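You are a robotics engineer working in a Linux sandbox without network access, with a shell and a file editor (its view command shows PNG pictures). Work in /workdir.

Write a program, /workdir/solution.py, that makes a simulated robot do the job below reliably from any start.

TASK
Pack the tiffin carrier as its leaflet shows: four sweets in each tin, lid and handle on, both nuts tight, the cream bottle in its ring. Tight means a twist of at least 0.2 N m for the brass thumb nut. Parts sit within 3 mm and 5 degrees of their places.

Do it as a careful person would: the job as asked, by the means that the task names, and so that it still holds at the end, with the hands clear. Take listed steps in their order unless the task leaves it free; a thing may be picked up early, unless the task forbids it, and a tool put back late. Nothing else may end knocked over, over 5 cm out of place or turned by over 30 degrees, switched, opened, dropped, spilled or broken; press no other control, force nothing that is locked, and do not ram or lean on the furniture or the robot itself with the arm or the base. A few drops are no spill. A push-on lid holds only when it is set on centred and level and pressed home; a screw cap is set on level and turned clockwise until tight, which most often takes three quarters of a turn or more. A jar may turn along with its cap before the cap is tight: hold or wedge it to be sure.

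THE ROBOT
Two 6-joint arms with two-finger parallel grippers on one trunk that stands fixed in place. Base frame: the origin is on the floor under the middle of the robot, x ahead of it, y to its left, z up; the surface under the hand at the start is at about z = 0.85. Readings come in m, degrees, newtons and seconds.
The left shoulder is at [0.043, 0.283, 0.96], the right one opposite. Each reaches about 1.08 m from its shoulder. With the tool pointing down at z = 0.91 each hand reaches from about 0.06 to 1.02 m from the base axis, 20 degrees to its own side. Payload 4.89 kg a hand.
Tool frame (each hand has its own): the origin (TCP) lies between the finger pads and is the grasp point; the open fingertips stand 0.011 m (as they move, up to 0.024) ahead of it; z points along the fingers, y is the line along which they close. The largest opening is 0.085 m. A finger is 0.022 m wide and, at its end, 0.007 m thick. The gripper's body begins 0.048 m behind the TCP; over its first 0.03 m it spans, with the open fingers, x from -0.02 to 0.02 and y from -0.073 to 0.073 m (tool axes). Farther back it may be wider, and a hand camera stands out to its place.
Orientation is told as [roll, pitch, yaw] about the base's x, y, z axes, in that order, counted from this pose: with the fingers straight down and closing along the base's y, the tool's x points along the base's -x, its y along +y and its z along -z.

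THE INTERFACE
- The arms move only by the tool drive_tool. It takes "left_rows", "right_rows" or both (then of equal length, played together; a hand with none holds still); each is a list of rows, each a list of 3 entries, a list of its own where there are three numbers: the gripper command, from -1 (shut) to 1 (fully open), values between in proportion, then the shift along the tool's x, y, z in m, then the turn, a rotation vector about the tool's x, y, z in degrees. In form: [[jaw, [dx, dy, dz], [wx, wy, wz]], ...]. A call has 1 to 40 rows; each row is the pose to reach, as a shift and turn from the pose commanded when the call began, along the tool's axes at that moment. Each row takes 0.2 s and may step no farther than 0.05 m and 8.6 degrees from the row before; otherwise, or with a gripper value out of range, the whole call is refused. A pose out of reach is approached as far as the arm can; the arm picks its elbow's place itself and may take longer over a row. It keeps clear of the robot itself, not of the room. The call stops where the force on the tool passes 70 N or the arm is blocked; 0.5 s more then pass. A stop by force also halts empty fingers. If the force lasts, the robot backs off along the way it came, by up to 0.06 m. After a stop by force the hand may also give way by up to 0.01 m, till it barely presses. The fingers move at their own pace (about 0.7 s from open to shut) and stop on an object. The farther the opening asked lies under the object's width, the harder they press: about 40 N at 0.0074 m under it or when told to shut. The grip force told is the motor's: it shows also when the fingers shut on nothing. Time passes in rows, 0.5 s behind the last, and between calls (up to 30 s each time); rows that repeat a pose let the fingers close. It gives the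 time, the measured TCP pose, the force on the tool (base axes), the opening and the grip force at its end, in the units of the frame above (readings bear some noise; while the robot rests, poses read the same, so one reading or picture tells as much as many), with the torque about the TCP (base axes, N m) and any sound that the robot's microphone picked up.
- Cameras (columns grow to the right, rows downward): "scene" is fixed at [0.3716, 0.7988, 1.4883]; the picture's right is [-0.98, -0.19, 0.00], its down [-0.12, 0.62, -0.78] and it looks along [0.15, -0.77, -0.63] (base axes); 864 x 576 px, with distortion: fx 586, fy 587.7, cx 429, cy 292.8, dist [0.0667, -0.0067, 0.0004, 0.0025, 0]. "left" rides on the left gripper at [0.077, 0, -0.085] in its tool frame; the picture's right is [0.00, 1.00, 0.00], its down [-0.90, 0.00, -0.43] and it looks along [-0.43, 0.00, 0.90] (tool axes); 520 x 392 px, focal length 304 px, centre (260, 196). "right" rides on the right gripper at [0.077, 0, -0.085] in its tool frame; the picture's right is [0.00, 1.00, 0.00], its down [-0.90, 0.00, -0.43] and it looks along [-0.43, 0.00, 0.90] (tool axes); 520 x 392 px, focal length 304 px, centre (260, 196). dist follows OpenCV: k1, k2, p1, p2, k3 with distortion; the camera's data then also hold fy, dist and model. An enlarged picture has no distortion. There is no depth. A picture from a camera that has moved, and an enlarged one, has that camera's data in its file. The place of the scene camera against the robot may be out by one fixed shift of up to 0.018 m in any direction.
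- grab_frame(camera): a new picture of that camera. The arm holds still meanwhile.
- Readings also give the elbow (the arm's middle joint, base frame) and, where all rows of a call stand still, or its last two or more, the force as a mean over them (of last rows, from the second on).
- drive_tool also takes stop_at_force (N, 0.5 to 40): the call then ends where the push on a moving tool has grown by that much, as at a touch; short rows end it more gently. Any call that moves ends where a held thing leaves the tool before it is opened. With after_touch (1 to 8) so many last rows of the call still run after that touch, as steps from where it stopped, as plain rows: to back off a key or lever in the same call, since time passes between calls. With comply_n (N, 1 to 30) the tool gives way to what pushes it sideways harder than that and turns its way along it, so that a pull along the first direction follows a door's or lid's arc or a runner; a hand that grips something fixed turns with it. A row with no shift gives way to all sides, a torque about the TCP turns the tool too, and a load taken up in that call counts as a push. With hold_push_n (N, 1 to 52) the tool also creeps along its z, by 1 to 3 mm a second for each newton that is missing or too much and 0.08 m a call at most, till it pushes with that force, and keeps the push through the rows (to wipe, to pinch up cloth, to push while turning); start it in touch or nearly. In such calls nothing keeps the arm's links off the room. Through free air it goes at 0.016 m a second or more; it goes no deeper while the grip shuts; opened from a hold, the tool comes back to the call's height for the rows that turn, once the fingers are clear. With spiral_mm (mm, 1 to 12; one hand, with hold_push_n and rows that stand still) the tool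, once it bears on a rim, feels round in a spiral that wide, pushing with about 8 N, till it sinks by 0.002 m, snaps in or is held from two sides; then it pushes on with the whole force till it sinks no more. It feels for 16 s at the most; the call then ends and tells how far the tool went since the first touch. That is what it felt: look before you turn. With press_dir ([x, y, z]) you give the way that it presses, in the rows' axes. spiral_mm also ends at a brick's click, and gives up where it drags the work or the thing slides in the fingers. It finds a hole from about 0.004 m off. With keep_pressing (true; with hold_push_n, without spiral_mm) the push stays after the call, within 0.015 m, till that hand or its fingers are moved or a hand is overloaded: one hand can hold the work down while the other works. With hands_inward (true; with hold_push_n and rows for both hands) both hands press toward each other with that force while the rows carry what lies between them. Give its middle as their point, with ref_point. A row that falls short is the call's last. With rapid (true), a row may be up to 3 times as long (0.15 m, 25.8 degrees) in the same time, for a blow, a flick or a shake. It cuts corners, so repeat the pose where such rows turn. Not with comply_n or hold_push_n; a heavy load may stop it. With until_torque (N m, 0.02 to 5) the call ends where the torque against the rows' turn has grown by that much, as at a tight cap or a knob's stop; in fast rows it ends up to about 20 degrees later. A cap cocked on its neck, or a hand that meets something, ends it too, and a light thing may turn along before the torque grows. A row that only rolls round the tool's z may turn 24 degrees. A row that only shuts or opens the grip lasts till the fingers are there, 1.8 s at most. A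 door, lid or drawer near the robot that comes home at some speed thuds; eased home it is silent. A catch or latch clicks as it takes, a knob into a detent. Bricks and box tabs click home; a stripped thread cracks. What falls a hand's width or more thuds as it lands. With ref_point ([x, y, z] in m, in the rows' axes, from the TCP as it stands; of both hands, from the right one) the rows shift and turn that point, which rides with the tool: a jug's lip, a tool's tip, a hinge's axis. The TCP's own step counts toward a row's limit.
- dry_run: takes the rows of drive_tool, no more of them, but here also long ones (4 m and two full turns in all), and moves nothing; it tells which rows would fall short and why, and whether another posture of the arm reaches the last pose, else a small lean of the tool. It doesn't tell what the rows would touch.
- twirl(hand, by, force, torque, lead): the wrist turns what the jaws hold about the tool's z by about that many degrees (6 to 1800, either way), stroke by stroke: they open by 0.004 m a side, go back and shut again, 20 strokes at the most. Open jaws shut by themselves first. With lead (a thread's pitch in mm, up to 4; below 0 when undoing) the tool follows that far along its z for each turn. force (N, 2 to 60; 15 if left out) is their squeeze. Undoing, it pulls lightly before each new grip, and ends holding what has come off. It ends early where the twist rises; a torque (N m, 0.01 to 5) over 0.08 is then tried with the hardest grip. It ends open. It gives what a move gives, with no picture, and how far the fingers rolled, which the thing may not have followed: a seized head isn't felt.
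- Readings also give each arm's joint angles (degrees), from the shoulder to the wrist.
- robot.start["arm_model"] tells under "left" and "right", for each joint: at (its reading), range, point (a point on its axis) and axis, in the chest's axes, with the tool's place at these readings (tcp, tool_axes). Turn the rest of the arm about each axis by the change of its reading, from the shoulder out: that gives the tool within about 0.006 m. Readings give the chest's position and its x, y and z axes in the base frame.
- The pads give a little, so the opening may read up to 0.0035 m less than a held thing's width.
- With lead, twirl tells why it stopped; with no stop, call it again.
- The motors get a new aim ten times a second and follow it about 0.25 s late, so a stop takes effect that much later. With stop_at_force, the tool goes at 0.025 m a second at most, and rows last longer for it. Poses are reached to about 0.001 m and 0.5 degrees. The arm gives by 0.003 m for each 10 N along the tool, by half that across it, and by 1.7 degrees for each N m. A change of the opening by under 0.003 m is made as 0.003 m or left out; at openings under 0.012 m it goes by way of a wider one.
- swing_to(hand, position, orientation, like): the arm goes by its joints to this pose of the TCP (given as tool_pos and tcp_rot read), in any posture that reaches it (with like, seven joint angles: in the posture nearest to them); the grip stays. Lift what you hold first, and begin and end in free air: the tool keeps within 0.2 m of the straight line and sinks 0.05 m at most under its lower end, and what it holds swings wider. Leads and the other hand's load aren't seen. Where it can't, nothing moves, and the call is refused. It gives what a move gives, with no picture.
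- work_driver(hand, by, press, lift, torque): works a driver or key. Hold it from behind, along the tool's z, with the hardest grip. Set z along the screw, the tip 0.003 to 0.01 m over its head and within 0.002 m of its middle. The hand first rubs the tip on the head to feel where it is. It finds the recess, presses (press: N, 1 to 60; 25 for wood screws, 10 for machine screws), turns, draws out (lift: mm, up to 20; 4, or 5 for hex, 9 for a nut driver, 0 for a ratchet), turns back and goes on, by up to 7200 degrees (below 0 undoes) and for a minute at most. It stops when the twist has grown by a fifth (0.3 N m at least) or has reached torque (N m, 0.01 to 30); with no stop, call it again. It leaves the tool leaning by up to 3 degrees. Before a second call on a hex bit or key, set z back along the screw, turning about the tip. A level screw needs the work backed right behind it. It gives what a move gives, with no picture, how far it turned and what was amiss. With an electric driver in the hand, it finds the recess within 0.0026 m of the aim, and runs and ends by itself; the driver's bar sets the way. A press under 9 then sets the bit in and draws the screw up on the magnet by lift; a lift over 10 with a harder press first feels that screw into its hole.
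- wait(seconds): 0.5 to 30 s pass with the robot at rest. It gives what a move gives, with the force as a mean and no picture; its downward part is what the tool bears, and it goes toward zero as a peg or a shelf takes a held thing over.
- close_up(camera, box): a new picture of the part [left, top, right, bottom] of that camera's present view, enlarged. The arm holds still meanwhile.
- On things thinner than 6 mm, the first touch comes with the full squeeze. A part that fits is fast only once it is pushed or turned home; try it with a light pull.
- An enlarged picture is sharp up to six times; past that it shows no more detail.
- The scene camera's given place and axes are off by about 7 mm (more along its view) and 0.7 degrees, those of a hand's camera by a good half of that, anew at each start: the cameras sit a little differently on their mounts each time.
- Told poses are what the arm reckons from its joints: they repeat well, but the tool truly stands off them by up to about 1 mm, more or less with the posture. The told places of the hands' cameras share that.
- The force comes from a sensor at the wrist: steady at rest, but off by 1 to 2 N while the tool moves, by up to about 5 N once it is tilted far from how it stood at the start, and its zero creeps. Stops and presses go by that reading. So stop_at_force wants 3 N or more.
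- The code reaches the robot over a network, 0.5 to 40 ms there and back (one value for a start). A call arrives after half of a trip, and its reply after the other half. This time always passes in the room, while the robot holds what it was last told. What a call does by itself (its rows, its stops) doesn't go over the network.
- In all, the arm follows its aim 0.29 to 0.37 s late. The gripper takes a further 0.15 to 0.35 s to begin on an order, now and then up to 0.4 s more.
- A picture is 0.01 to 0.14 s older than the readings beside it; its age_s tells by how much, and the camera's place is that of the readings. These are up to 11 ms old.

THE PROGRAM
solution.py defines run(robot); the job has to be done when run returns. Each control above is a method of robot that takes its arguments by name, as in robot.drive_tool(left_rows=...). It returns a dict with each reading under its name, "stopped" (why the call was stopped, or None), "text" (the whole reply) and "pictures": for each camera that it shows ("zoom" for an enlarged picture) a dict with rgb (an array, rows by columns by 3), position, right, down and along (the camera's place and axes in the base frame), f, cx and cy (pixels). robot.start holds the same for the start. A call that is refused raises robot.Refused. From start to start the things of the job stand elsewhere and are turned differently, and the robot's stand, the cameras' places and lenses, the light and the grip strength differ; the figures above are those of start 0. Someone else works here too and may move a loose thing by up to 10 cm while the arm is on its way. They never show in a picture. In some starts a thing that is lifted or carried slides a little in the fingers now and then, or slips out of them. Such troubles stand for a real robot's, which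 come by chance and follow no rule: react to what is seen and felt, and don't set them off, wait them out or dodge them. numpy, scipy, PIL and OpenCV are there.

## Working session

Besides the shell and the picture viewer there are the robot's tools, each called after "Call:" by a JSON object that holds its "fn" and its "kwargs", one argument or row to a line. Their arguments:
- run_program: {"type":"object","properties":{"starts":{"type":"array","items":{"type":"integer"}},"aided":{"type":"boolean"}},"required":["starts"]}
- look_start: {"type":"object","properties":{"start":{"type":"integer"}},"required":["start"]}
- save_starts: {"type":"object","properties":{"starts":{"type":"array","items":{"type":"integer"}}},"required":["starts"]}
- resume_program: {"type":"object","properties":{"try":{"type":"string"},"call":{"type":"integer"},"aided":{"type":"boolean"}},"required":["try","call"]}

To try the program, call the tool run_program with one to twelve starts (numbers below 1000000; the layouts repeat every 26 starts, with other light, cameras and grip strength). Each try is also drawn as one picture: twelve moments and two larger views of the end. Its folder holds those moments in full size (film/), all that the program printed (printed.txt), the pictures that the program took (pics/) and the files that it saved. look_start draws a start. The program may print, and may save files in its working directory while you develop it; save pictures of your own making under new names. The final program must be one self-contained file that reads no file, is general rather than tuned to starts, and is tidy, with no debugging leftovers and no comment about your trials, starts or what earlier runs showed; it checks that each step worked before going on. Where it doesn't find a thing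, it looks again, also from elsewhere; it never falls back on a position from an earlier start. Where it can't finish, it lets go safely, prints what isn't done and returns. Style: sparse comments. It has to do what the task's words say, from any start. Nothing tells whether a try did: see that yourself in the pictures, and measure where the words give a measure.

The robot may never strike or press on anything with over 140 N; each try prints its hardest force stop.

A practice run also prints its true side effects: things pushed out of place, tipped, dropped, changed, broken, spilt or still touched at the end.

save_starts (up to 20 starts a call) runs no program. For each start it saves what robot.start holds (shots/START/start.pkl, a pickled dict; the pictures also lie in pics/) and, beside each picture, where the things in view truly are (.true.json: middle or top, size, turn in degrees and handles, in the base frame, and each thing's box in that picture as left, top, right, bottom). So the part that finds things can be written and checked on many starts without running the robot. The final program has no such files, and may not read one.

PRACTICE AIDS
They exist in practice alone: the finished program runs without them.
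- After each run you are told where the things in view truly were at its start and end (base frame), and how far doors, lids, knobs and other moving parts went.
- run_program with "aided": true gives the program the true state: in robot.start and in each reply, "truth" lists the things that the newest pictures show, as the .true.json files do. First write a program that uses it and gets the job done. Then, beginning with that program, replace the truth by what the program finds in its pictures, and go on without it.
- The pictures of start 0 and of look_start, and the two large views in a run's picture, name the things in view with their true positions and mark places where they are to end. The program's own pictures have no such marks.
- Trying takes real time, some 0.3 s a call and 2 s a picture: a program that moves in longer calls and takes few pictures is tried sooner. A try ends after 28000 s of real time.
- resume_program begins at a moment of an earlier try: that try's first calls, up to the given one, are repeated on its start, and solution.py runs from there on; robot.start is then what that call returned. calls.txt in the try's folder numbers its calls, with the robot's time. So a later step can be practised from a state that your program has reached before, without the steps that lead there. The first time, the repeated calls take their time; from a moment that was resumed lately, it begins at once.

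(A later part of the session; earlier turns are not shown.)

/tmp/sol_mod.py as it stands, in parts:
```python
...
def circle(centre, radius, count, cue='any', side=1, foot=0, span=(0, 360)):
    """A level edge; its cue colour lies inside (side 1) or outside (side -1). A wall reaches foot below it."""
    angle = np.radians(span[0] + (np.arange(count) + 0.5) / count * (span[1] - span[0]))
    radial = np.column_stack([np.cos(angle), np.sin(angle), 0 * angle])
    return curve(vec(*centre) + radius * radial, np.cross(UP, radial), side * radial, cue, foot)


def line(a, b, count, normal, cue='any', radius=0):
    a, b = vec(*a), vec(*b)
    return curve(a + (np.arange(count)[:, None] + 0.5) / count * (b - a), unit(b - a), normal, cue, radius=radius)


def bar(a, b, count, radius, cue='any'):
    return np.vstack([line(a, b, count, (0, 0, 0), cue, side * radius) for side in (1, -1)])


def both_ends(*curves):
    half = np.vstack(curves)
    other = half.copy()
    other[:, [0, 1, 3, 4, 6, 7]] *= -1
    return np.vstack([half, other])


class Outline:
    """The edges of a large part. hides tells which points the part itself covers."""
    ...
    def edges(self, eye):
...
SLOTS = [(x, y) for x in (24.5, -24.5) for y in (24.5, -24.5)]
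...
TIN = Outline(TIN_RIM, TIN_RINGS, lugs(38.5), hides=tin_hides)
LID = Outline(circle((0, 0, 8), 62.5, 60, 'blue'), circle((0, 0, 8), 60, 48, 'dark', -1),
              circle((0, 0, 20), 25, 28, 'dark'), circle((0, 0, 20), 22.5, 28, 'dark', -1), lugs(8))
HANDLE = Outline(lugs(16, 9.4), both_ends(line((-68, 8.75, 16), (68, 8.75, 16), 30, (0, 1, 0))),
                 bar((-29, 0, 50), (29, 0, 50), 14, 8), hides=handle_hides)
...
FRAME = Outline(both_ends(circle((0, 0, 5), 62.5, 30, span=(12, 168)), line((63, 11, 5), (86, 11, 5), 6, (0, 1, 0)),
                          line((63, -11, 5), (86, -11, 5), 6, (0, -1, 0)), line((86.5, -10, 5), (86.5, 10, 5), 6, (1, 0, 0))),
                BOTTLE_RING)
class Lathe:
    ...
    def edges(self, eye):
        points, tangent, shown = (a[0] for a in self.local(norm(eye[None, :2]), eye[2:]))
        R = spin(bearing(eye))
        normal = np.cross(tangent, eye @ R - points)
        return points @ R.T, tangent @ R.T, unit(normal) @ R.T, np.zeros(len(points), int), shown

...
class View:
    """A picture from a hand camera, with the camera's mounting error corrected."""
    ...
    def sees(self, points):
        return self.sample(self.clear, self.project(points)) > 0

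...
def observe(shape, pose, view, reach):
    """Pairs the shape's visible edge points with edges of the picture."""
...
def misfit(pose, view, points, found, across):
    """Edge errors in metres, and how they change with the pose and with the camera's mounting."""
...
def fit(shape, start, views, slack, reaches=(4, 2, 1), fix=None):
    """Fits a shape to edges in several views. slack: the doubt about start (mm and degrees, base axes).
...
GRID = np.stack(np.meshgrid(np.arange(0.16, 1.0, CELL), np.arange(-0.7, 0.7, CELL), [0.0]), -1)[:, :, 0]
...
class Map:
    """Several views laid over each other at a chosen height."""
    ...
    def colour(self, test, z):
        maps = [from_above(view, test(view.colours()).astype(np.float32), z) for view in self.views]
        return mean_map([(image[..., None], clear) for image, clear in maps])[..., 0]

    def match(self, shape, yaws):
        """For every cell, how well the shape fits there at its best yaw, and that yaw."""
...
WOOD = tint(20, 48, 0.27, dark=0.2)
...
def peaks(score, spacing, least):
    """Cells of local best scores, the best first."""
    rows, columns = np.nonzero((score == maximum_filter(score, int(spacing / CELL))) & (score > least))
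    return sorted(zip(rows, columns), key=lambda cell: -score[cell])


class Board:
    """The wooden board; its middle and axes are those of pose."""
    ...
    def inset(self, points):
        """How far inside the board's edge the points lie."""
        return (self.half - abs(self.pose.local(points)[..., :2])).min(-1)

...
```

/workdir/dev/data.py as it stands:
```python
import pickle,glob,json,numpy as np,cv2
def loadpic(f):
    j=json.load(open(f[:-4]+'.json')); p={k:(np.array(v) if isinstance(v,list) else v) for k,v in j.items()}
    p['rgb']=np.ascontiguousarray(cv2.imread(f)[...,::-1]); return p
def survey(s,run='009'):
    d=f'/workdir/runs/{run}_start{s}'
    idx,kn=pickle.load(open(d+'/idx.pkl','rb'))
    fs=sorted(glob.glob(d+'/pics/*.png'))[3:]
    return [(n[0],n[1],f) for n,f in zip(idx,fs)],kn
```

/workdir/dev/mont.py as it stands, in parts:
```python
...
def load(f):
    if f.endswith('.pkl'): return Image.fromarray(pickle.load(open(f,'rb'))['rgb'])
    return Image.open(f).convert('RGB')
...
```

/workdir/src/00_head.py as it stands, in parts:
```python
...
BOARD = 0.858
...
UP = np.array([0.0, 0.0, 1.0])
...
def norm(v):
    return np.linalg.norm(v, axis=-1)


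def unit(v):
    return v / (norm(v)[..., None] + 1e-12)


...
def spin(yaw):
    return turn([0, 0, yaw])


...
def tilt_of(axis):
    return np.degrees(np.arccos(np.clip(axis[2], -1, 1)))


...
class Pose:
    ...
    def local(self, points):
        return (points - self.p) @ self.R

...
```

Call:
{"fn": "run_program", "kwargs": {
  "starts": [27,28,29,30,35,36,37,42,45,46],
  "aided": true
}}

```text
start 27: the program ran to its end; ended at 61 s after 122 calls; force stops 0; side effects: none; picture: runs/013_start27/film.png
truly, at the start (base frame, m): tiffin frame middle [0.541, -0.02, 0.945], turned -90.0 degrees; green tiffin tin middle [0.633, 0.378, 0.882], turned 12.0 degrees; coconut pudding middle [0.626, -0.362, 0.868], turned -100.0 degrees; coconut pudding middle [0.506, -0.223, 0.868], turned 75.0 degrees; coconut pudding middle [0.448, -0.149, 0.868], turned 141.0 degrees; coconut pudding middle [0.517, -0.165, 0.868], turned 141.0 degrees; yellow tiffin tin middle [0.57, 0.155, 0.882], turned 0.0 degrees; golden yolk sweet middle [0.546, -0.449, 0.865], turned 4.0 degrees; golden yolk sweet middle [0.581, -0.297, 0.871], turned 107.0 degrees; golden yolk sweet middle [0.581, -0.231, 0.871], turned 124.0 degrees; golden yolk sweet middle [0.581, -0.165, 0.871], turned 141.0 degrees; pink tiffin tin middle [0.368, -0.321, 0.882], turned 87.0 degrees; flower dumpling middle [0.476, -0.308, 0.871], turned 96.0 degrees; flower dumpling middle [0.71, -0.294, 0.863], turned -78.0 degrees; flower dumpling middle [0.682, -0.231, 0.867], turned 150.0 degrees; flower dumpling middle [0.689, -0.139, 0.865], turned -112.0 degrees
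truly, at the end (base frame, m): tiffin frame middle [0.541, -0.02, 0.945], turned -90.0 degrees; green tiffin tin middle [0.633, 0.378, 0.882], turned 12.0 degrees; coconut pudding middle [0.626, -0.362, 0.868], turned -100.0 degrees; coconut pudding middle [0.506, -0.223, 0.868], turned 75.0 degrees; coconut pudding middle [0.448, -0.149, 0.868], turned 141.0 degrees; coconut pudding middle [0.517, -0.165, 0.868], turned 141.0 degrees; yellow tiffin tin middle [0.57, 0.155, 0.882], turned 0.0 degrees; golden yolk sweet middle [0.546, -0.449, 0.865], turned 4.0 degrees; golden yolk sweet middle [0.581, -0.297, 0.871], turned 107.0 degrees; golden yolk sweet middle [0.581, -0.231, 0.871], turned 124.0 degrees; golden yolk sweet middle [0.581, -0.165, 0.871], turned 141.0 degrees; pink tiffin tin middle [0.368, -0.321, 0.882], turned 87.0 degrees; flower dumpling middle [0.476, -0.308, 0.871], turned 96.0 degrees; flower dumpling middle [0.71, -0.294, 0.863], turned -78.0 degrees; flower dumpling middle [0.682, -0.231, 0.867], turned 150.0 degrees; flower dumpling middle [0.689, -0.139, 0.865], turned -112.0 degrees
left [571.1 156.  857.4] 0.95 [5.2 4.2 6.9] [0.34 0.1  0.13]
right [ 368.4 -321.4  858.1] 0.94 [-0.7 -0.7  1.2] [ 0.14 -0.   -0.15]

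start 28: the program ran to its end; ended at 61 s after 122 calls; force stops 0; side effects: none; picture: runs/013_start28/film.png
truly, at the start (base frame, m): tiffin frame middle [0.541, -0.12, 0.945], turned -90.0 degrees; green tiffin tin middle [0.591, 0.225, 0.882], turned -95.0 degrees; coconut pudding middle [0.525, -0.448, 0.868], turned 7.0 degrees; coconut pudding middle [0.443, -0.512, 0.868], turned 74.0 degrees; coconut pudding middle [0.524, -0.239, 0.868], turned -102.0 degrees; coconut pudding middle [0.328, -0.078, 0.864], turned -98.0 degrees; yellow tiffin tin middle [0.57, 0.055, 0.882], turned 0.0 degrees; golden yolk sweet middle [0.518, -0.379, 0.871], turned -95.0 degrees; golden yolk sweet middle [0.581, -0.397, 0.871], turned 107.0 degrees; golden yolk sweet middle [0.699, -0.195, 0.865], turned -89.0 degrees; golden yolk sweet middle [0.581, -0.265, 0.871], turned 141.0 degrees; pink tiffin tin middle [0.389, -0.404, 0.882], turned -5.0 degrees; flower dumpling middle [0.543, -0.532, 0.867], turned -83.0 degrees; flower dumpling middle [0.698, -0.4, 0.863], turned -148.0 degrees; flower dumpling middle [0.596, -0.342, 0.871], turned -109.0 degrees; flower dumpling middle [0.645, -0.265, 0.871], turned 141.0 degrees
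truly, at the end (base frame, m): tiffin frame middle [0.541, -0.12, 0.945], turned -90.0 degrees; green tiffin tin middle [0.591, 0.225, 0.882], turned -95.0 degrees; coconut pudding middle [0.525, -0.448, 0.868], turned 7.0 degrees; coconut pudding middle [0.443, -0.512, 0.868], turned 74.0 degrees; coconut pudding middle [0.524, -0.239, 0.868], turned -102.0 degrees; coconut pudding middle [0.328, -0.078, 0.864], turned -98.0 degrees; yellow tiffin tin middle [0.57, 0.055, 0.882], turned 0.0 degrees; golden yolk sweet middle [0.518, -0.379, 0.871], turned -95.0 degrees; golden yolk sweet middle [0.581, -0.397, 0.871], turned 107.0 degrees; golden yolk sweet middle [0.699, -0.195, 0.865], turned -89.0 degrees; golden yolk sweet middle [0.581, -0.265, 0.871], turned 141.0 degrees; pink tiffin tin middle [0.389, -0.404, 0.882], turned -5.0 degrees; flower dumpling middle [0.543, -0.532, 0.867], turned -83.0 degrees; flower dumpling middle [0.698, -0.4, 0.863], turned -148.0 degrees; flower dumpling middle [0.596, -0.342, 0.871], turned -109.0 degrees; flower dumpling middle [0.645, -0.265, 0.871], turned 141.0 degrees
left [569.9  54.7 857.7] 0.95 [ 2.   0.6 -4.8] [-0.22  0.43  0.22]
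short 0 0.24 (np.float64(0.04419619320187696), np.float64(10.410864973266714))
right [ 389.  -403.7  857.7] 0.95 [-0.9 -0.7 -5. ] [-0.33  0.39  0.23]

start 29: the program ran to its end; ended at 61 s after 122 calls; force stops 0; side effects: none; picture: runs/013_start29/film.png
truly, at the start (base frame, m): tiffin frame middle [0.691, -0.02, 0.945], turned -90.0 degrees; green tiffin tin middle [0.795, 0.352, 0.882], turned -48.0 degrees; coconut pudding middle [0.675, -0.308, 0.868], turned 161.0 degrees; coconut pudding middle [0.607, -0.216, 0.868], turned 9.0 degrees; coconut pudding middle [0.481, -0.185, 0.865], turned -26.0 degrees; coconut pudding middle [0.644, -0.144, 0.868], turned 13.0 degrees; yellow tiffin tin middle [0.72, 0.155, 0.882], turned 0.0 degrees; golden yolk sweet middle [0.731, -0.363, 0.871], turned 90.0 degrees; golden yolk sweet middle [0.864, -0.313, 0.863], turned 52.0 degrees; golden yolk sweet middle [0.715, -0.248, 0.871], turned 169.0 degrees; golden yolk sweet middle [0.731, -0.165, 0.871], turned 141.0 degrees; pink tiffin tin middle [0.514, -0.405, 0.882], turned -80.0 degrees; flower dumpling middle [0.795, -0.363, 0.871], turned 90.0 degrees; flower dumpling middle [0.795, -0.297, 0.871], turned 107.0 degrees; flower dumpling middle [0.807, -0.179, 0.871], turned 115.0 degrees; flower dumpling middle [0.843, -0.12, 0.865], turned 98.0 degrees
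truly, at the end (base frame, m): tiffin frame middle [0.691, -0.02, 0.945], turned -90.0 degrees; green tiffin tin middle [0.795, 0.352, 0.882], turned -48.0 degrees; coconut pudding middle [0.675, -0.308, 0.868], turned 161.0 degrees; coconut pudding middle [0.607, -0.216, 0.868], turned 9.0 degrees; coconut pudding middle [0.481, -0.185, 0.865], turned -26.0 degrees; coconut pudding middle [0.644, -0.144, 0.868], turned 13.0 degrees; yellow tiffin tin middle [0.72, 0.155, 0.882], turned 0.0 degrees; golden yolk sweet middle [0.731, -0.363, 0.871], turned 90.0 degrees; golden yolk sweet middle [0.864, -0.313, 0.863], turned 52.0 degrees; golden yolk sweet middle [0.715, -0.248, 0.871], turned 169.0 degrees; golden yolk sweet middle [0.731, -0.165, 0.871], turned 141.0 degrees; pink tiffin tin middle [0.514, -0.405, 0.882], turned -80.0 degrees; flower dumpling middle [0.795, -0.363, 0.871], turned 90.0 degrees; flower dumpling middle [0.795, -0.297, 0.871], turned 107.0 degrees; flower dumpling middle [0.807, -0.179, 0.871], turned 115.0 degrees; flower dumpling middle [0.843, -0.12, 0.865], turned 98.0 degrees
left [721.1 155.1 857.8] 0.93 [-1.1  1.   4.9] [-0.12 -0.05  0.3 ]
right [ 513.8 -405.3  858.3] 0.94 [ 2.  -0.1 -0.9] [-0.27 -0.11 -0.37]

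start 30: the program ran to its end; ended at 62 s after 122 calls; force stops 0; side effects: none; picture: runs/013_start30/film.png
truly, at the start (base frame, m): tiffin frame middle [0.591, -0.07, 0.945], turned -90.0 degrees; green tiffin tin middle [0.658, 0.329, 0.882], turned -96.0 degrees; coconut pudding middle [0.567, -0.413, 0.868], turned 90.0 degrees; coconut pudding middle [0.58, -0.347, 0.868], turned 2.0 degrees; coconut pudding middle [0.504, -0.191, 0.868], turned -80.0 degrees; coconut pudding middle [0.393, -0.124, 0.868], turned 12.0 degrees; yellow tiffin tin middle [0.62, 0.105, 0.882], turned 0.0 degrees; golden yolk sweet middle [0.625, -0.444, 0.871], turned -67.0 degrees; golden yolk sweet middle [0.693, -0.315, 0.871], turned 14.0 degrees; golden yolk sweet middle [0.631, -0.281, 0.871], turned 124.0 degrees; golden yolk sweet middle [0.732, -0.135, 0.867], turned 76.0 degrees; pink tiffin tin middle [0.423, -0.423, 0.882], turned 69.0 degrees; flower dumpling middle [0.695, -0.413, 0.871], turned 90.0 degrees; flower dumpling middle [0.762, -0.362, 0.863], turned 68.0 degrees; flower dumpling middle [0.619, -0.207, 0.871], turned 107.0 degrees; flower dumpling middle [0.732, -0.207, 0.867], turned -18.0 degrees
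truly, at the end (base frame, m): tiffin frame middle [0.591, -0.07, 0.945], turned -90.0 degrees; green tiffin tin middle [0.658, 0.329, 0.882], turned -96.0 degrees; coconut pudding middle [0.567, -0.413, 0.868], turned 90.0 degrees; coconut pudding middle [0.58, -0.347, 0.868], turned 2.0 degrees; coconut pudding middle [0.504, -0.191, 0.868], turned -80.0 degrees; coconut pudding middle [0.393, -0.124, 0.868], turned 12.0 degrees; yellow tiffin tin middle [0.62, 0.105, 0.882], turned 0.0 degrees; golden yolk sweet middle [0.625, -0.444, 0.871], turned -67.0 degrees; golden yolk sweet middle [0.693, -0.315, 0.871], turned 14.0 degrees; golden yolk sweet middle [0.631, -0.281, 0.871], turned 124.0 degrees; golden yolk sweet middle [0.732, -0.135, 0.867], turned 76.0 degrees; pink tiffin tin middle [0.423, -0.423, 0.882], turned 69.0 degrees; flower dumpling middle [0.695, -0.413, 0.871], turned 90.0 degrees; flower dumpling middle [0.762, -0.362, 0.863], turned 68.0 degrees; flower dumpling middle [0.619, -0.207, 0.871], turned 107.0 degrees; flower dumpling middle [0.732, -0.207, 0.867], turned -18.0 degrees
left [620.2 104.6 857.5] 0.95 [4.8 2.2 3.1] [-0.23  0.14 -0.23]
short 0 0.24 (np.float64(0.0293956909663878), np.float64(7.0096614611977))
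right [ 421.5 -423.3  858.2] 0.91 [-4.6 -1.1  0.8] [-0.    0.34  0.34]

start 35: the program ran to its end; ended at 63 s after 122 calls; force stops 0; side effects: none; picture: runs/013_start35/film.png
truly, at the start (base frame, m): tiffin frame middle [0.691, -0.12, 0.945], turned -90.0 degrees; green tiffin tin middle [0.809, 0.239, 0.882], turned -20.0 degrees; coconut pudding middle [0.514, -0.368, 0.868], turned 162.0 degrees; coconut pudding middle [0.817, -0.475, 0.868], turned 96.0 degrees; coconut pudding middle [0.569, -0.069, 0.868], turned 72.0 degrees; coconut pudding middle [0.642, -0.248, 0.868], turned 161.0 degrees; yellow tiffin tin middle [0.72, 0.055, 0.882], turned 0.0 degrees; golden yolk sweet middle [0.461, -0.255, 0.865], turned -67.0 degrees; golden yolk sweet middle [0.731, -0.397, 0.871], turned 107.0 degrees; golden yolk sweet middle [0.704, -0.239, 0.871], turned -171.0 degrees; golden yolk sweet middle [0.779, -0.252, 0.871], turned 154.0 degrees; pink tiffin tin middle [0.527, -0.503, 0.882], turned 112.0 degrees; flower dumpling middle [0.761, -0.463, 0.871], turned -122.0 degrees; flower dumpling middle [0.866, -0.418, 0.863], turned 14.0 degrees; flower dumpling middle [0.833, -0.326, 0.867], turned -95.0 degrees; flower dumpling middle [0.844, -0.276, 0.863], turned 0.0 degrees
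truly, at the end (base frame, m): tiffin frame middle [0.691, -0.12, 0.945], turned -90.0 degrees; green tiffin tin middle [0.809, 0.239, 0.882], turned -20.0 degrees; coconut pudding middle [0.514, -0.368, 0.868], turned 162.0 degrees; coconut pudding middle [0.817, -0.475, 0.868], turned 96.0 degrees; coconut pudding middle [0.569, -0.069, 0.868], turned 72.0 degrees; coconut pudding middle [0.642, -0.248, 0.868], turned 161.0 degrees; yellow tiffin tin middle [0.72, 0.055, 0.882], turned 0.0 degrees; golden yolk sweet middle [0.461, -0.255, 0.865], turned -67.0 degrees; golden yolk sweet middle [0.731, -0.397, 0.871], turned 107.0 degrees; golden yolk sweet middle [0.704, -0.239, 0.871], turned -171.0 degrees; golden yolk sweet middle [0.779, -0.252, 0.871], turned 154.0 degrees; pink tiffin tin middle [0.527, -0.503, 0.882], turned 112.0 degrees; flower dumpling middle [0.761, -0.463, 0.871], turned -122.0 degrees; flower dumpling middle [0.866, -0.418, 0.863], turned 14.0 degrees; flower dumpling middle [0.833, -0.326, 0.867], turned -95.0 degrees; flower dumpling middle [0.844, -0.276, 0.863], turned 0.0 degrees
left [719.1  55.3 858.4] 0.91 [3.1 0.1 5.2] [ 0.63 -0.25 -0.03]
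right [ 527.5 -503.2  858. ] 0.92 [-2.9  1.5 -6.9] [-0.11 -0.24 -0.05]

start 36: the program ran to its end; ended at 62 s after 122 calls; force stops 0; side effects: none; picture: runs/013_start36/film.png
truly, at the start (base frame, m): tiffin frame middle [0.591, -0.02, 0.945], turned -90.0 degrees; green tiffin tin middle [0.692, 0.336, 0.882], turned -106.0 degrees; coconut pudding middle [0.567, -0.363, 0.868], turned 90.0 degrees; coconut pudding middle [0.559, -0.308, 0.868], turned 40.0 degrees; coconut pudding middle [0.392, 0.004, 0.868], turned 125.0 degrees; coconut pudding middle [0.567, -0.165, 0.868], turned 141.0 degrees; yellow tiffin tin middle [0.62, 0.155, 0.882], turned 0.0 degrees; golden yolk sweet middle [0.603, -0.433, 0.867], turned 168.0 degrees; golden yolk sweet middle [0.631, -0.297, 0.871], turned 107.0 degrees; golden yolk sweet middle [0.642, -0.233, 0.871], turned 33.0 degrees; golden yolk sweet middle [0.651, -0.15, 0.871], turned 108.0 degrees; pink tiffin tin middle [0.416, -0.339, 0.882], turned -73.0 degrees; flower dumpling middle [0.676, -0.378, 0.871], turned 54.0 degrees; flower dumpling middle [0.695, -0.297, 0.871], turned 107.0 degrees; flower dumpling middle [0.74, -0.184, 0.865], turned -63.0 degrees; flower dumpling middle [0.739, -0.126, 0.863], turned -88.0 degrees
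truly, at the end (base frame, m): tiffin frame middle [0.591, -0.02, 0.945], turned -90.0 degrees; green tiffin tin middle [0.692, 0.336, 0.882], turned -106.0 degrees; coconut pudding middle [0.567, -0.363, 0.868], turned 90.0 degrees; coconut pudding middle [0.559, -0.308, 0.868], turned 40.0 degrees; coconut pudding middle [0.392, 0.004, 0.868], turned 125.0 degrees; coconut pudding middle [0.567, -0.165, 0.868], turned 141.0 degrees; yellow tiffin tin middle [0.62, 0.155, 0.882], turned 0.0 degrees; golden yolk sweet middle [0.603, -0.433, 0.867], turned 168.0 degrees; golden yolk sweet middle [0.631, -0.297, 0.871], turned 107.0 degrees; golden yolk sweet middle [0.642, -0.233, 0.871], turned 33.0 degrees; golden yolk sweet middle [0.651, -0.15, 0.871], turned 108.0 degrees; pink tiffin tin middle [0.416, -0.339, 0.882], turned -73.0 degrees; flower dumpling middle [0.676, -0.378, 0.871], turned 54.0 degrees; flower dumpling middle [0.695, -0.297, 0.871], turned 107.0 degrees; flower dumpling middle [0.74, -0.184, 0.865], turned -63.0 degrees; flower dumpling middle [0.739, -0.126, 0.863], turned -88.0 degrees
left [619.2 154.3 857.7] 0.95 [-0.2  1.8 13.8] [ 0.04  0.19 -0.11]
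right [ 415.6 -338.7  858.2] 0.85 [ 1.4 -2.3  7.5] [-0.59  0.16  0.25]

start 37: the program ran to its end; ended at 59 s after 122 calls; force stops 0; side effects: none; picture: runs/013_start37/film.png
truly, at the start (base frame, m): tiffin frame middle [0.691, 0.03, 0.945], turned -90.0 degrees; green tiffin tin middle [0.798, 0.421, 0.882], turned -117.0 degrees; coconut pudding middle [0.681, -0.382, 0.864], turned 25.0 degrees; coconut pudding middle [0.655, -0.296, 0.868], turned -159.0 degrees; coconut pudding middle [0.667, -0.181, 0.868], turned 124.0 degrees; coconut pudding middle [0.525, 0.107, 0.868], turned 112.0 degrees; yellow tiffin tin middle [0.72, 0.205, 0.882], turned 0.0 degrees; golden yolk sweet middle [0.739, -0.331, 0.871], turned -14.0 degrees; golden yolk sweet middle [0.726, -0.268, 0.871], turned 70.0 degrees; golden yolk sweet middle [0.731, -0.181, 0.871], turned 124.0 degrees; golden yolk sweet middle [0.753, -0.122, 0.871], turned -106.0 degrees; pink tiffin tin middle [0.536, -0.359, 0.882], turned -79.0 degrees; flower dumpling middle [0.6, -0.145, 0.871], turned 108.0 degrees; flower dumpling middle [0.795, -0.247, 0.871], turned 107.0 degrees; flower dumpling middle [0.832, -0.152, 0.867], turned -79.0 degrees; flower dumpling middle [0.814, -0.057, 0.871], turned 179.0 degrees
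truly, at the end (base frame, m): tiffin frame middle [0.691, 0.03, 0.945], turned -90.0 degrees; green tiffin tin middle [0.798, 0.421, 0.882], turned -117.0 degrees; coconut pudding middle [0.681, -0.382, 0.864], turned 25.0 degrees; coconut pudding middle [0.655, -0.296, 0.868], turned -159.0 degrees; coconut pudding middle [0.667, -0.181, 0.868], turned 124.0 degrees; coconut pudding middle [0.525, 0.107, 0.868], turned 112.0 degrees; yellow tiffin tin middle [0.72, 0.205, 0.882], turned 0.0 degrees; golden yolk sweet middle [0.739, -0.331, 0.871], turned -14.0 degrees; golden yolk sweet middle [0.726, -0.268, 0.871], turned 70.0 degrees; golden yolk sweet middle [0.731, -0.181, 0.871], turned 124.0 degrees; golden yolk sweet middle [0.753, -0.122, 0.871], turned -106.0 degrees; pink tiffin tin middle [0.536, -0.359, 0.882], turned -79.0 degrees; flower dumpling middle [0.6, -0.145, 0.871], turned 108.0 degrees; flower dumpling middle [0.795, -0.247, 0.871], turned 107.0 degrees; flower dumpling middle [0.832, -0.152, 0.867], turned -79.0 degrees; flower dumpling middle [0.814, -0.057, 0.871], turned 179.0 degrees
left [719.8 204.8 858.1] 0.94 [-1.9  3.   0.2] [-0.12  0.59  0.13]
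right [ 536.5 -358.6  858.3] 0.92 [-3.8  4.9  0.6] [ 0.39  0.6  -0.2 ]

start 42: the program ran to its end; ended at 62 s after 122 calls; force stops 0; side effects: none; picture: runs/013_start42/film.png
truly, at the start (base frame, m): tiffin frame middle [0.653, 0.023, 0.945], turned -92.0 degrees; green tiffin tin middle [0.659, 0.368, 0.882], turned 178.0 degrees; coconut pudding middle [0.601, -0.392, 0.865], turned 174.0 degrees; coconut pudding middle [0.558, -0.306, 0.868], turned 119.0 degrees; coconut pudding middle [0.502, -0.158, 0.868], turned -19.0 degrees; coconut pudding middle [0.519, 0.051, 0.868], turned 159.0 degrees; yellow tiffin tin middle [0.62, 0.205, 0.882], turned 0.0 degrees; golden yolk sweet middle [0.573, -0.237, 0.871], turned 101.0 degrees; golden yolk sweet middle [0.631, -0.247, 0.871], turned 107.0 degrees; golden yolk sweet middle [0.631, -0.181, 0.871], turned 124.0 degrees; golden yolk sweet middle [0.631, -0.115, 0.871], turned 141.0 degrees; pink tiffin tin middle [0.458, -0.285, 0.882], turned -90.0 degrees; flower dumpling middle [0.368, -0.153, 0.865], turned 97.0 degrees; flower dumpling middle [0.695, -0.247, 0.871], turned 107.0 degrees; flower dumpling middle [0.695, -0.181, 0.871], turned 124.0 degrees; flower dumpling middle [0.733, -0.122, 0.867], turned 40.0 degrees
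truly, at the end (base frame, m): tiffin frame middle [0.653, 0.023, 0.945], turned -92.0 degrees; green tiffin tin middle [0.659, 0.368, 0.882], turned 178.0 degrees; coconut pudding middle [0.601, -0.392, 0.865], turned 174.0 degrees; coconut pudding middle [0.558, -0.306, 0.868], turned 119.0 degrees; coconut pudding middle [0.502, -0.158, 0.868], turned -19.0 degrees; coconut pudding middle [0.519, 0.051, 0.868], turned 159.0 degrees; yellow tiffin tin middle [0.62, 0.205, 0.882], turned 0.0 degrees; golden yolk sweet middle [0.573, -0.237, 0.871], turned 101.0 degrees; golden yolk sweet middle [0.631, -0.247, 0.871], turned 107.0 degrees; golden yolk sweet middle [0.631, -0.181, 0.871], turned 124.0 degrees; golden yolk sweet middle [0.631, -0.115, 0.871], turned 141.0 degrees; pink tiffin tin middle [0.458, -0.285, 0.882], turned -90.0 degrees; flower dumpling middle [0.368, -0.153, 0.865], turned 97.0 degrees; flower dumpling middle [0.695, -0.247, 0.871], turned 107.0 degrees; flower dumpling middle [0.695, -0.181, 0.871], turned 124.0 degrees; flower dumpling middle [0.733, -0.122, 0.867], turned 40.0 degrees
left [619.9 204.7 857.8] 0.92 [-0.9 -0.5 -2.2] [ 0.11  0.17 -0.1 ]
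right [ 457.6 -285.2  857.7] 0.93 [2.7 3.6 4. ] [-0.25  0.04 -0.25]

start 45: the program ran to its end; ended at 59 s after 122 calls; force stops 0; side effects: none; picture: runs/013_start45/film.png
truly, at the start (base frame, m): tiffin frame middle [0.591, 0.03, 0.945], turned -90.0 degrees; green tiffin tin middle [0.658, 0.423, 0.882], turned -125.0 degrees; coconut pudding middle [0.432, -0.122, 0.868], turned 64.0 degrees; coconut pudding middle [0.367, -0.064, 0.865], turned 91.0 degrees; coconut pudding middle [0.714, -0.349, 0.868], turned -97.0 degrees; coconut pudding middle [0.498, -0.12, 0.868], turned 172.0 degrees; yellow tiffin tin middle [0.62, 0.205, 0.882], turned 0.0 degrees; golden yolk sweet middle [0.573, -0.26, 0.871], turned -44.0 degrees; golden yolk sweet middle [0.631, -0.247, 0.871], turned 107.0 degrees; golden yolk sweet middle [0.631, -0.181, 0.871], turned 124.0 degrees; golden yolk sweet middle [0.644, -0.108, 0.871], turned -163.0 degrees; pink tiffin tin middle [0.468, -0.362, 0.882], turned -89.0 degrees; flower dumpling middle [0.58, -0.326, 0.871], turned -146.0 degrees; flower dumpling middle [0.748, -0.257, 0.863], turned 152.0 degrees; flower dumpling middle [0.737, -0.152, 0.863], turned -13.0 degrees; flower dumpling middle [0.714, -0.04, 0.871], turned 153.0 degrees
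truly, at the end (base frame, m): tiffin frame middle [0.591, 0.03, 0.945], turned -90.0 degrees; green tiffin tin middle [0.658, 0.423, 0.882], turned -125.0 degrees; coconut pudding middle [0.432, -0.122, 0.868], turned 64.0 degrees; coconut pudding middle [0.367, -0.064, 0.865], turned 91.0 degrees; coconut pudding middle [0.714, -0.349, 0.868], turned -97.0 degrees; coconut pudding middle [0.498, -0.12, 0.868], turned 172.0 degrees; yellow tiffin tin middle [0.62, 0.205, 0.882], turned 0.0 degrees; golden yolk sweet middle [0.573, -0.26, 0.871], turned -44.0 degrees; golden yolk sweet middle [0.631, -0.247, 0.871], turned 107.0 degrees; golden yolk sweet middle [0.631, -0.181, 0.871], turned 124.0 degrees; golden yolk sweet middle [0.644, -0.108, 0.871], turned -163.0 degrees; pink tiffin tin middle [0.468, -0.362, 0.882], turned -89.0 degrees; flower dumpling middle [0.58, -0.326, 0.871], turned -146.0 degrees; flower dumpling middle [0.748, -0.257, 0.863], turned 152.0 degrees; flower dumpling middle [0.737, -0.152, 0.863], turned -13.0 degrees; flower dumpling middle [0.714, -0.04, 0.871], turned 153.0 degrees
left [620.3 204.1 857.2] 0.95 [-3.3  0.9  4.2] [0.7  0.03 0.12]
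right [ 468.2 -362.3  858.1] 0.94 [ 0.8 -4.1 -3.9] [-0.04  0.06 -0.28]

start 46: the program ran to its end; ended at 61 s after 122 calls; force stops 0; side effects: none; picture: runs/013_start46/film.png
truly, at the start (base frame, m): tiffin frame middle [0.641, -0.07, 0.945], turned -90.0 degrees; green tiffin tin middle [0.667, 0.332, 0.882], turned 90.0 degrees; coconut pudding middle [0.619, -0.478, 0.865], turned -22.0 degrees; coconut pudding middle [0.441, -0.187, 0.868], turned -20.0 degrees; coconut pudding middle [0.546, -0.191, 0.868], turned -64.0 degrees; coconut pudding middle [0.555, -0.259, 0.868], turned -25.0 degrees; yellow tiffin tin middle [0.67, 0.105, 0.882], turned 0.0 degrees; golden yolk sweet middle [0.62, -0.386, 0.871], turned -60.0 degrees; golden yolk sweet middle [0.678, -0.363, 0.871], turned -78.0 degrees; golden yolk sweet middle [0.681, -0.281, 0.871], turned 124.0 degrees; golden yolk sweet middle [0.681, -0.215, 0.871], turned 141.0 degrees; pink tiffin tin middle [0.508, -0.385, 0.882], turned -90.0 degrees; flower dumpling middle [0.617, -0.275, 0.871], turned 60.0 degrees; flower dumpling middle [0.816, -0.364, 0.863], turned 10.0 degrees; flower dumpling middle [0.787, -0.266, 0.863], turned 87.0 degrees; flower dumpling middle [0.781, -0.212, 0.867], turned 81.0 degrees
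truly, at the end (base frame, m): tiffin frame middle [0.641, -0.07, 0.945], turned -90.0 degrees; green tiffin tin middle [0.667, 0.332, 0.882], turned 90.0 degrees; coconut pudding middle [0.619, -0.478, 0.865], turned -22.0 degrees; coconut pudding middle [0.441, -0.187, 0.868], turned -20.0 degrees; coconut pudding middle [0.546, -0.191, 0.868], turned -64.0 degrees; coconut pudding middle [0.555, -0.259, 0.868], turned -25.0 degrees; yellow tiffin tin middle [0.67, 0.105, 0.882], turned 0.0 degrees; golden yolk sweet middle [0.62, -0.386, 0.871], turned -60.0 degrees; golden yolk sweet middle [0.678, -0.363, 0.871], turned -78.0 degrees; golden yolk sweet middle [0.681, -0.281, 0.871], turned 124.0 degrees; pink tiffin tin middle [0.508, -0.385, 0.882], turned -90.0 degrees; flower dumpling middle [0.617, -0.275, 0.871], turned 60.0 degrees; flower dumpling middle [0.816, -0.364, 0.863], turned 10.0 degrees; flower dumpling middle [0.787, -0.266, 0.863], turned 87.0 degrees; flower dumpling middle [0.781, -0.212, 0.867], turned 81.0 degrees; blue tiffin lid middle [0.479, 0.316, 0.869], turned 50.0 degrees
left [669.4 104.6 858. ] 0.95 [ 1.7 -1.4 -2.4] [0.03 0.07 0.06]
right [ 507.  -383.6  858.1] 0.91 [-0.9 -2.6  5.2] [-0.52 -0.27  0.14]
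```

```bash
cd /workdir/dev; cat >> lib.py <<'EOF'
STARTS = [26, 27, 28, 29, 30, 35, 36, 37, 42, 45, 46]
def dataset(s, tags=('sv', 'tile')):
    d = glob.glob(f'/workdir/runs/01[23]_start{s}')[0]
    log, known, fix = pickle.load(open(d + '/idx.pkl', 'rb'))
    fs = sorted(glob.glob(d + '/pics/*.png'))[3:]
    out = {t: [] for t in tags}
    for (tag, side), f in zip(log, fs):
        t = tag.rstrip('0123')
        if t in out:
            v = View(loadpic(f), fix[side], .085); v.side = side; out[t].append(v)
    return out, known
EOF
cat > t4.py <<'EOF'
from lib import *
res={}
for s in STARTS:
    D,kn=dataset(s); t=time.time()
    m=Map(D['sv']); b=Board(m.colour(WOOD,BOARD))
    out=f'{s} {b.pose.p[:2]*1e3} {b.pose.yaw:.1f} {b.half*1e3}'
    free=b.inset(GRID)>-0.12; items=[]
    for name,shape,yaws,n in (('tin',TIN,range(0,180,10),3),('lid',LID,range(0,180,10),1),('frame',FRAME,range(60,121,5),1),('handle',HANDLE,range(0,180,4),1)):
        sc,yw=m.match(shape,list(yaws)); sc*=free
        pk=peaks(sc,0.12,0.0)[:n+1]
        out+=f' | {name} '+' '.join('%.2f'%sc[c] for c in pk)
        for c in pk[:n]:
            p=Pose(GRID[c]+BOARD*UP,spin(yw[c])); free&=norm(GRID-GRID[c])>0.07
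            vs=[v for v in D['tile'] if v.sees(p(shape.table[:,:3])).mean()>0.4]
            p,sh=fit(shape,p,vs,(4,4,3,3,3,5),(5,2.5,1.2)); out+=' (%.2f z%.1f t%.1f)'%(sh,p.p[2]*1e3-858,tilt_of(p.axis))
            items.append((name,p))
    res[s]=(b,items)
    print(out,'%.0fs'%(time.time()-t))
pickle.dump(res,open('large.pkl','wb'))
print(sorted({(t['name'],tuple(t['size'])) for t in kn}))
EOF
export OMP_NUM_THREADS=1; python3 t4.py
```

```text
26 [604.48 -20.78] 0.5 [164.37 399.08] | tin 0.71 0.64 0.57 0.20 (0.84 z-0.3 t0.2) (0.98 z-0.4 t0.2) (0.94 z-0.1 t0.1) | lid 0.74 0.33 (0.80 z-0.7 t0.2) | frame 0.71 0.26 (0.51 z0.9 t0.5) | handle 0.65 0.50 (0.68 z-0.8 t1.0) 7s
27 [505.08 -22.15] 0.5 [164.76 398.52] | tin 0.69 0.60 0.58 0.20 (0.88 z-0.9 t0.2) (0.92 z-0.7 t0.3) (0.97 z-1.4 t0.1) | lid 0.69 0.32 (0.77 z-0.0 t0.3) | frame 0.68 0.27 (0.53 z0.6 t1.0) | handle 0.62 0.51 (0.64 z-1.4 t1.2) 7s
28 [ 503.56 -124.34] 1.0 [163.76 396.72] | tin 0.68 0.59 0.54 0.19 (0.75 z-0.5 t0.3) (0.96 z-0.4 t0.3) (0.73 z-0.1 t0.4) | lid 0.67 0.31 (0.64 z-1.3 t1.3) | frame 0.68 0.27 (0.52 z1.5 t0.2) | handle 0.66 0.52 (0.92 z1.2 t0.2) 7s
29 [655.   -21.82] 0.0 [163.58 398.45] | tin 0.65 0.61 0.53 0.21 (0.85 z-0.4 t0.1) (0.95 z0.0 t0.1) (0.91 z-0.2 t0.1) | lid 0.71 0.30 (0.71 z0.0 t0.1) | frame 0.67 0.26 (0.52 z1.1 t1.4) | handle 0.61 0.50 (0.64 z-0.1 t1.0) 7s
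30 [555. -74.] 0.0 [163.58 396.24] | tin 0.68 0.64 0.54 0.19 (0.84 z-0.5 t0.1) (0.81 z0.6 t0.2) (0.96 z-0.7 t0.1) | lid 0.61 0.31 (0.68 z-0.6 t0.1) | frame 0.66 0.27 (0.56 z1.2 t1.5) | handle 0.72 0.53 (0.82 z0.4 t0.3) 7s
35 [ 654.97 -121.58] 0.5 [164.9  397.26] | tin 0.67 0.59 0.57 0.19 (0.73 z0.7 t0.4) (0.95 z0.4 t0.4) (0.92 z-0.6 t0.5) | lid 0.60 0.29 (0.67 z0.3 t0.4) | frame 0.64 0.30 (0.50 z2.2 t0.2) | handle 0.70 0.49 (0.90 z0.2 t0.2) 7s
36 [554.92 -24.14] 1.0 [164.05 399.62] | tin 0.68 0.59 0.55 0.24 (0.81 z0.1 t0.1) (0.85 z0.2 t0.1) (0.93 z0.1 t0.1) | lid 0.62 0.32 (0.85 z-1.1 t8.5) | frame 0.67 0.31 (0.46 z2.4 t0.6) | handle 0.60 0.51 (0.78 z2.1 t0.4) 7s
37 [654.75  29.41] 0.5 [164.37 396.53] | tin 0.70 0.61 0.60 0.21 (0.87 z0.1 t0.1) (0.91 z-0.1 t0.4) (0.90 z-0.8 t0.1) | lid 0.66 0.32 (0.77 z-0.5 t0.8) | frame 0.68 0.27 (0.48 z1.7 t0.9) | handle 0.66 0.50 (0.93 z1.6 t0.6) 7s
42 [555.  30.] 0.0 [163.58 400.3 ] | tin 0.68 0.68 0.55 0.21 (0.96 z-0.3 t0.0) (0.92 z-1.1 t0.3) (0.94 z-0.0 t0.1) | lid 0.67 0.22 (0.69 z0.2 t0.1) | frame 0.55 0.26 (0.51 z2.0 t1.5) | handle 0.61 0.51 (0.83 z0.3 t0.4) 7s
45 [555.  28.] 0.0 [165.61 396.24] | tin 0.71 0.62 0.54 0.20 (0.82 z-0.9 t0.4) (0.96 z-0.3 t0.2) (0.78 z-1.2 t0.2) | lid 0.68 0.32 (0.77 z-0.2 t1.2) | frame 0.69 0.25 (0.50 z1.7 t0.8) | handle 0.61 0.51 (0.98 z-3.6 t3.4) 7s
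46 [604.47 -74.2 ] 0.5 [164.16 393.02] | tin 0.67 0.63 0.62 0.21 (0.86 z-0.4 t0.1) (0.93 z0.6 t0.1) (0.94 z-0.2 t4.5) | lid 0.64 0.30 (0.75 z0.4 t0.6) | frame 0.65 0.29 (0.50 z1.5 t0.5) | handle 0.59 0.48 (0.64 z2.2 t1.1) 7s
[('coconut pudding', (0.033, 0.033, 0.02)), ('flower dumpling', (0.033, 0.033, 0.026)), ('golden yolk sweet', (0.033, 0.033, 0.026)), ('green tiffin tin', (0.168, 0.124, 0.048)), ('pink tiffin tin', (0.168, 0.124, 0.048)), ('tiffin frame', (0.174, 0.176, 0.175)), ('yellow tiffin tin', (0.168, 0.124, 0.048))]
```

```bash
cd /workdir/dev; cat > t5.py <<'EOF'
from lib import *
res=pickle.load(open('large.pkl','rb'))
C={'lid':[('out',circle((0,0,8),62.5,60,'blue')),('in',circle((0,0,8),60,48,'dark',-1)),('ko',circle((0,0,20),25,28,'dark')),('ki',circle((0,0,20),22.5,28,'dark',-1)),('hole',both_ends(circle((75,0,8),4,16))),('lug',both_ends(circle((75,0,8),9,16,span=(-120,120))))],
'frame':[('disc',both_ends(circle((0,0,5),62.5,30,span=(12,168)))),('tabside',both_ends(line((63,11,5),(86,11,5),6,(0,1,0)),line((63,-11,5),(86,-11,5),6,(0,-1,0)))),('tabend',both_ends(line((86.5,-10,5),(86.5,10,5),6,(1,0,0)))),('ro',circle((0,93,25),20,24)),('ri',circle((0,93,25),16.5,24))],
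'handle':[('hole',both_ends(circle((75,0,16),4,16))),('boss',both_ends(circle((75,0,16),9.4,16,span=(-110,110)))),('bar',both_ends(line((-68,8.75,16),(68,8.75,16),30,(0,1,0)))),('grip',bar((-29,0,50),(29,0,50),14,8))],
'tin':[('out',circle((0,0,47),62.4,72,'blue')),('in',circle((0,0,47),59.5,72,'blue',-1)),('go',np.vstack([circle((x,y,14),18.8,20,'gold',1,5) for x,y in SLOTS])),('gi',np.vstack([circle((x,y,14),16.6,20,'gold',-1,5) for x,y in SLOTS])),('hole',both_ends(circle((75,0,38.5),4,16))),('lug',both_ends(circle((75,0,38.5),9,16,span=(-120,120))))]}
SH={'lid':LID,'frame':FRAME,'handle':HANDLE,'tin':TIN}
acc={}
for s in (26,27,29,30,35,37,42):
    D,kn=dataset(s)
    for name,p in res[s][1]:
        shape=SH[name]; vs=[v for v in D['tile'] if v.sees(p(shape.table[:,:3])).mean()>0.4]
        p,sh=fit(shape,Pose([*p.p[:2],BOARD],spin(p.yaw)),vs,(2,2,.01,.01,.01,2),(3,2,1.2))
        for cn,c in C[name]:
            o=Outline(c,hides=shape.hides)
            for v in vs:
                P,T,N,cue,shown=o.edges(p.local(v.camera.p)); shown=shown&v.sees(p(P))
                if not shown.any(): continue
                pts,found,ac,good=observe(o,p,v,0.002); e,J=misfit(p,v,pts,found,ac)
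                n=N[shown]@p.R.T; J=J[:,:3]
                out=unit(np.cross(UP,T[shown]))*0
                acc.setdefault((name,cn),[]).append(np.column_stack([(J*n).sum(1),J[:,2],J@p.R[:,0]*np.sign(pts[:,0]),J@p.R[:,1],e])[good])
for k,a in acc.items():
    a=np.vstack(a); s=least_squares(lambda x:a[:,:4]@x+a[:,4]*1e3,np.zeros(4),loss='cauchy',f_scale=.25)
    print(k,len(a),'dn dz dx dy',s.x,'inl %.2f'%np.mean(abs(s.fun)<.5))
EOF
python3 t5.py
```

```text
('tin', 'out') 3465 dn dz dx dy [-0.1  -0.42  0.03  0.04] inl 0.86
('tin', 'in') 3502 dn dz dx dy [-0.06 -0.16 -0.03 -0.  ] inl 0.81
('tin', 'go') 4560 dn dz dx dy [-0.02 -0.17  0.04 -0.01] inl 0.83
('tin', 'gi') 4672 dn dz dx dy [ 0.02 -0.21  0.03  0.02] inl 0.85
('tin', 'hole') 1661 dn dz dx dy [-0.14 -0.27  0.01 -0.02] inl 0.85
('tin', 'lug') 1618 dn dz dx dy [ 0.16 -0.41  0.02 -0.03] inl 0.86
('lid', 'out') 879 dn dz dx dy [-0.09 -0.2   0.04  0.06] inl 0.85
('lid', 'in') 711 dn dz dx dy [ 0.87  1.71  0.06 -0.14] inl 0.75
('lid', 'ko') 488 dn dz dx dy [-0.13 -0.18 -0.01 -0.06] inl 0.97
('lid', 'ki') 491 dn dz dx dy [ 0.04 -0.32 -0.04 -0.04] inl 0.92
('lid', 'hole') 389 dn dz dx dy [-0.19  1.68  0.09 -0.04] inl 0.74
('lid', 'lug') 354 dn dz dx dy [ 0.04  1.22 -0.02 -0.07] inl 0.76
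('frame', 'disc') 1512 dn dz dx dy [ 0.59  1.    0.11 -0.  ] inl 0.62
('frame', 'tabside') 366 dn dz dx dy [0.5  0.69 0.   0.37] inl 0.56
('frame', 'tabend') 154 dn dz dx dy [-8.3  -0.13  8.33  0.  ] inl 0.77
('frame', 'ro') 899 dn dz dx dy [ 0.18  0.55  0.02 -0.81] inl 0.66
('frame', 'ri') 791 dn dz dx dy [ 0.22  0.65 -0.54 -0.51] inl 0.62
('handle', 'hole') 707 dn dz dx dy [-0.27  0.33  0.05 -0.13] inl 0.81
('handle', 'boss') 689 dn dz dx dy [ 0.27  0.16  0.04 -0.13] inl 0.79
('handle', 'bar') 1153 dn dz dx dy [ 0.12 -0.29  0.   -0.  ] inl 0.74
('handle', 'grip') 748 dn dz dx dy [-0.17  0.89 -0.02  0.02] inl 0.67
```

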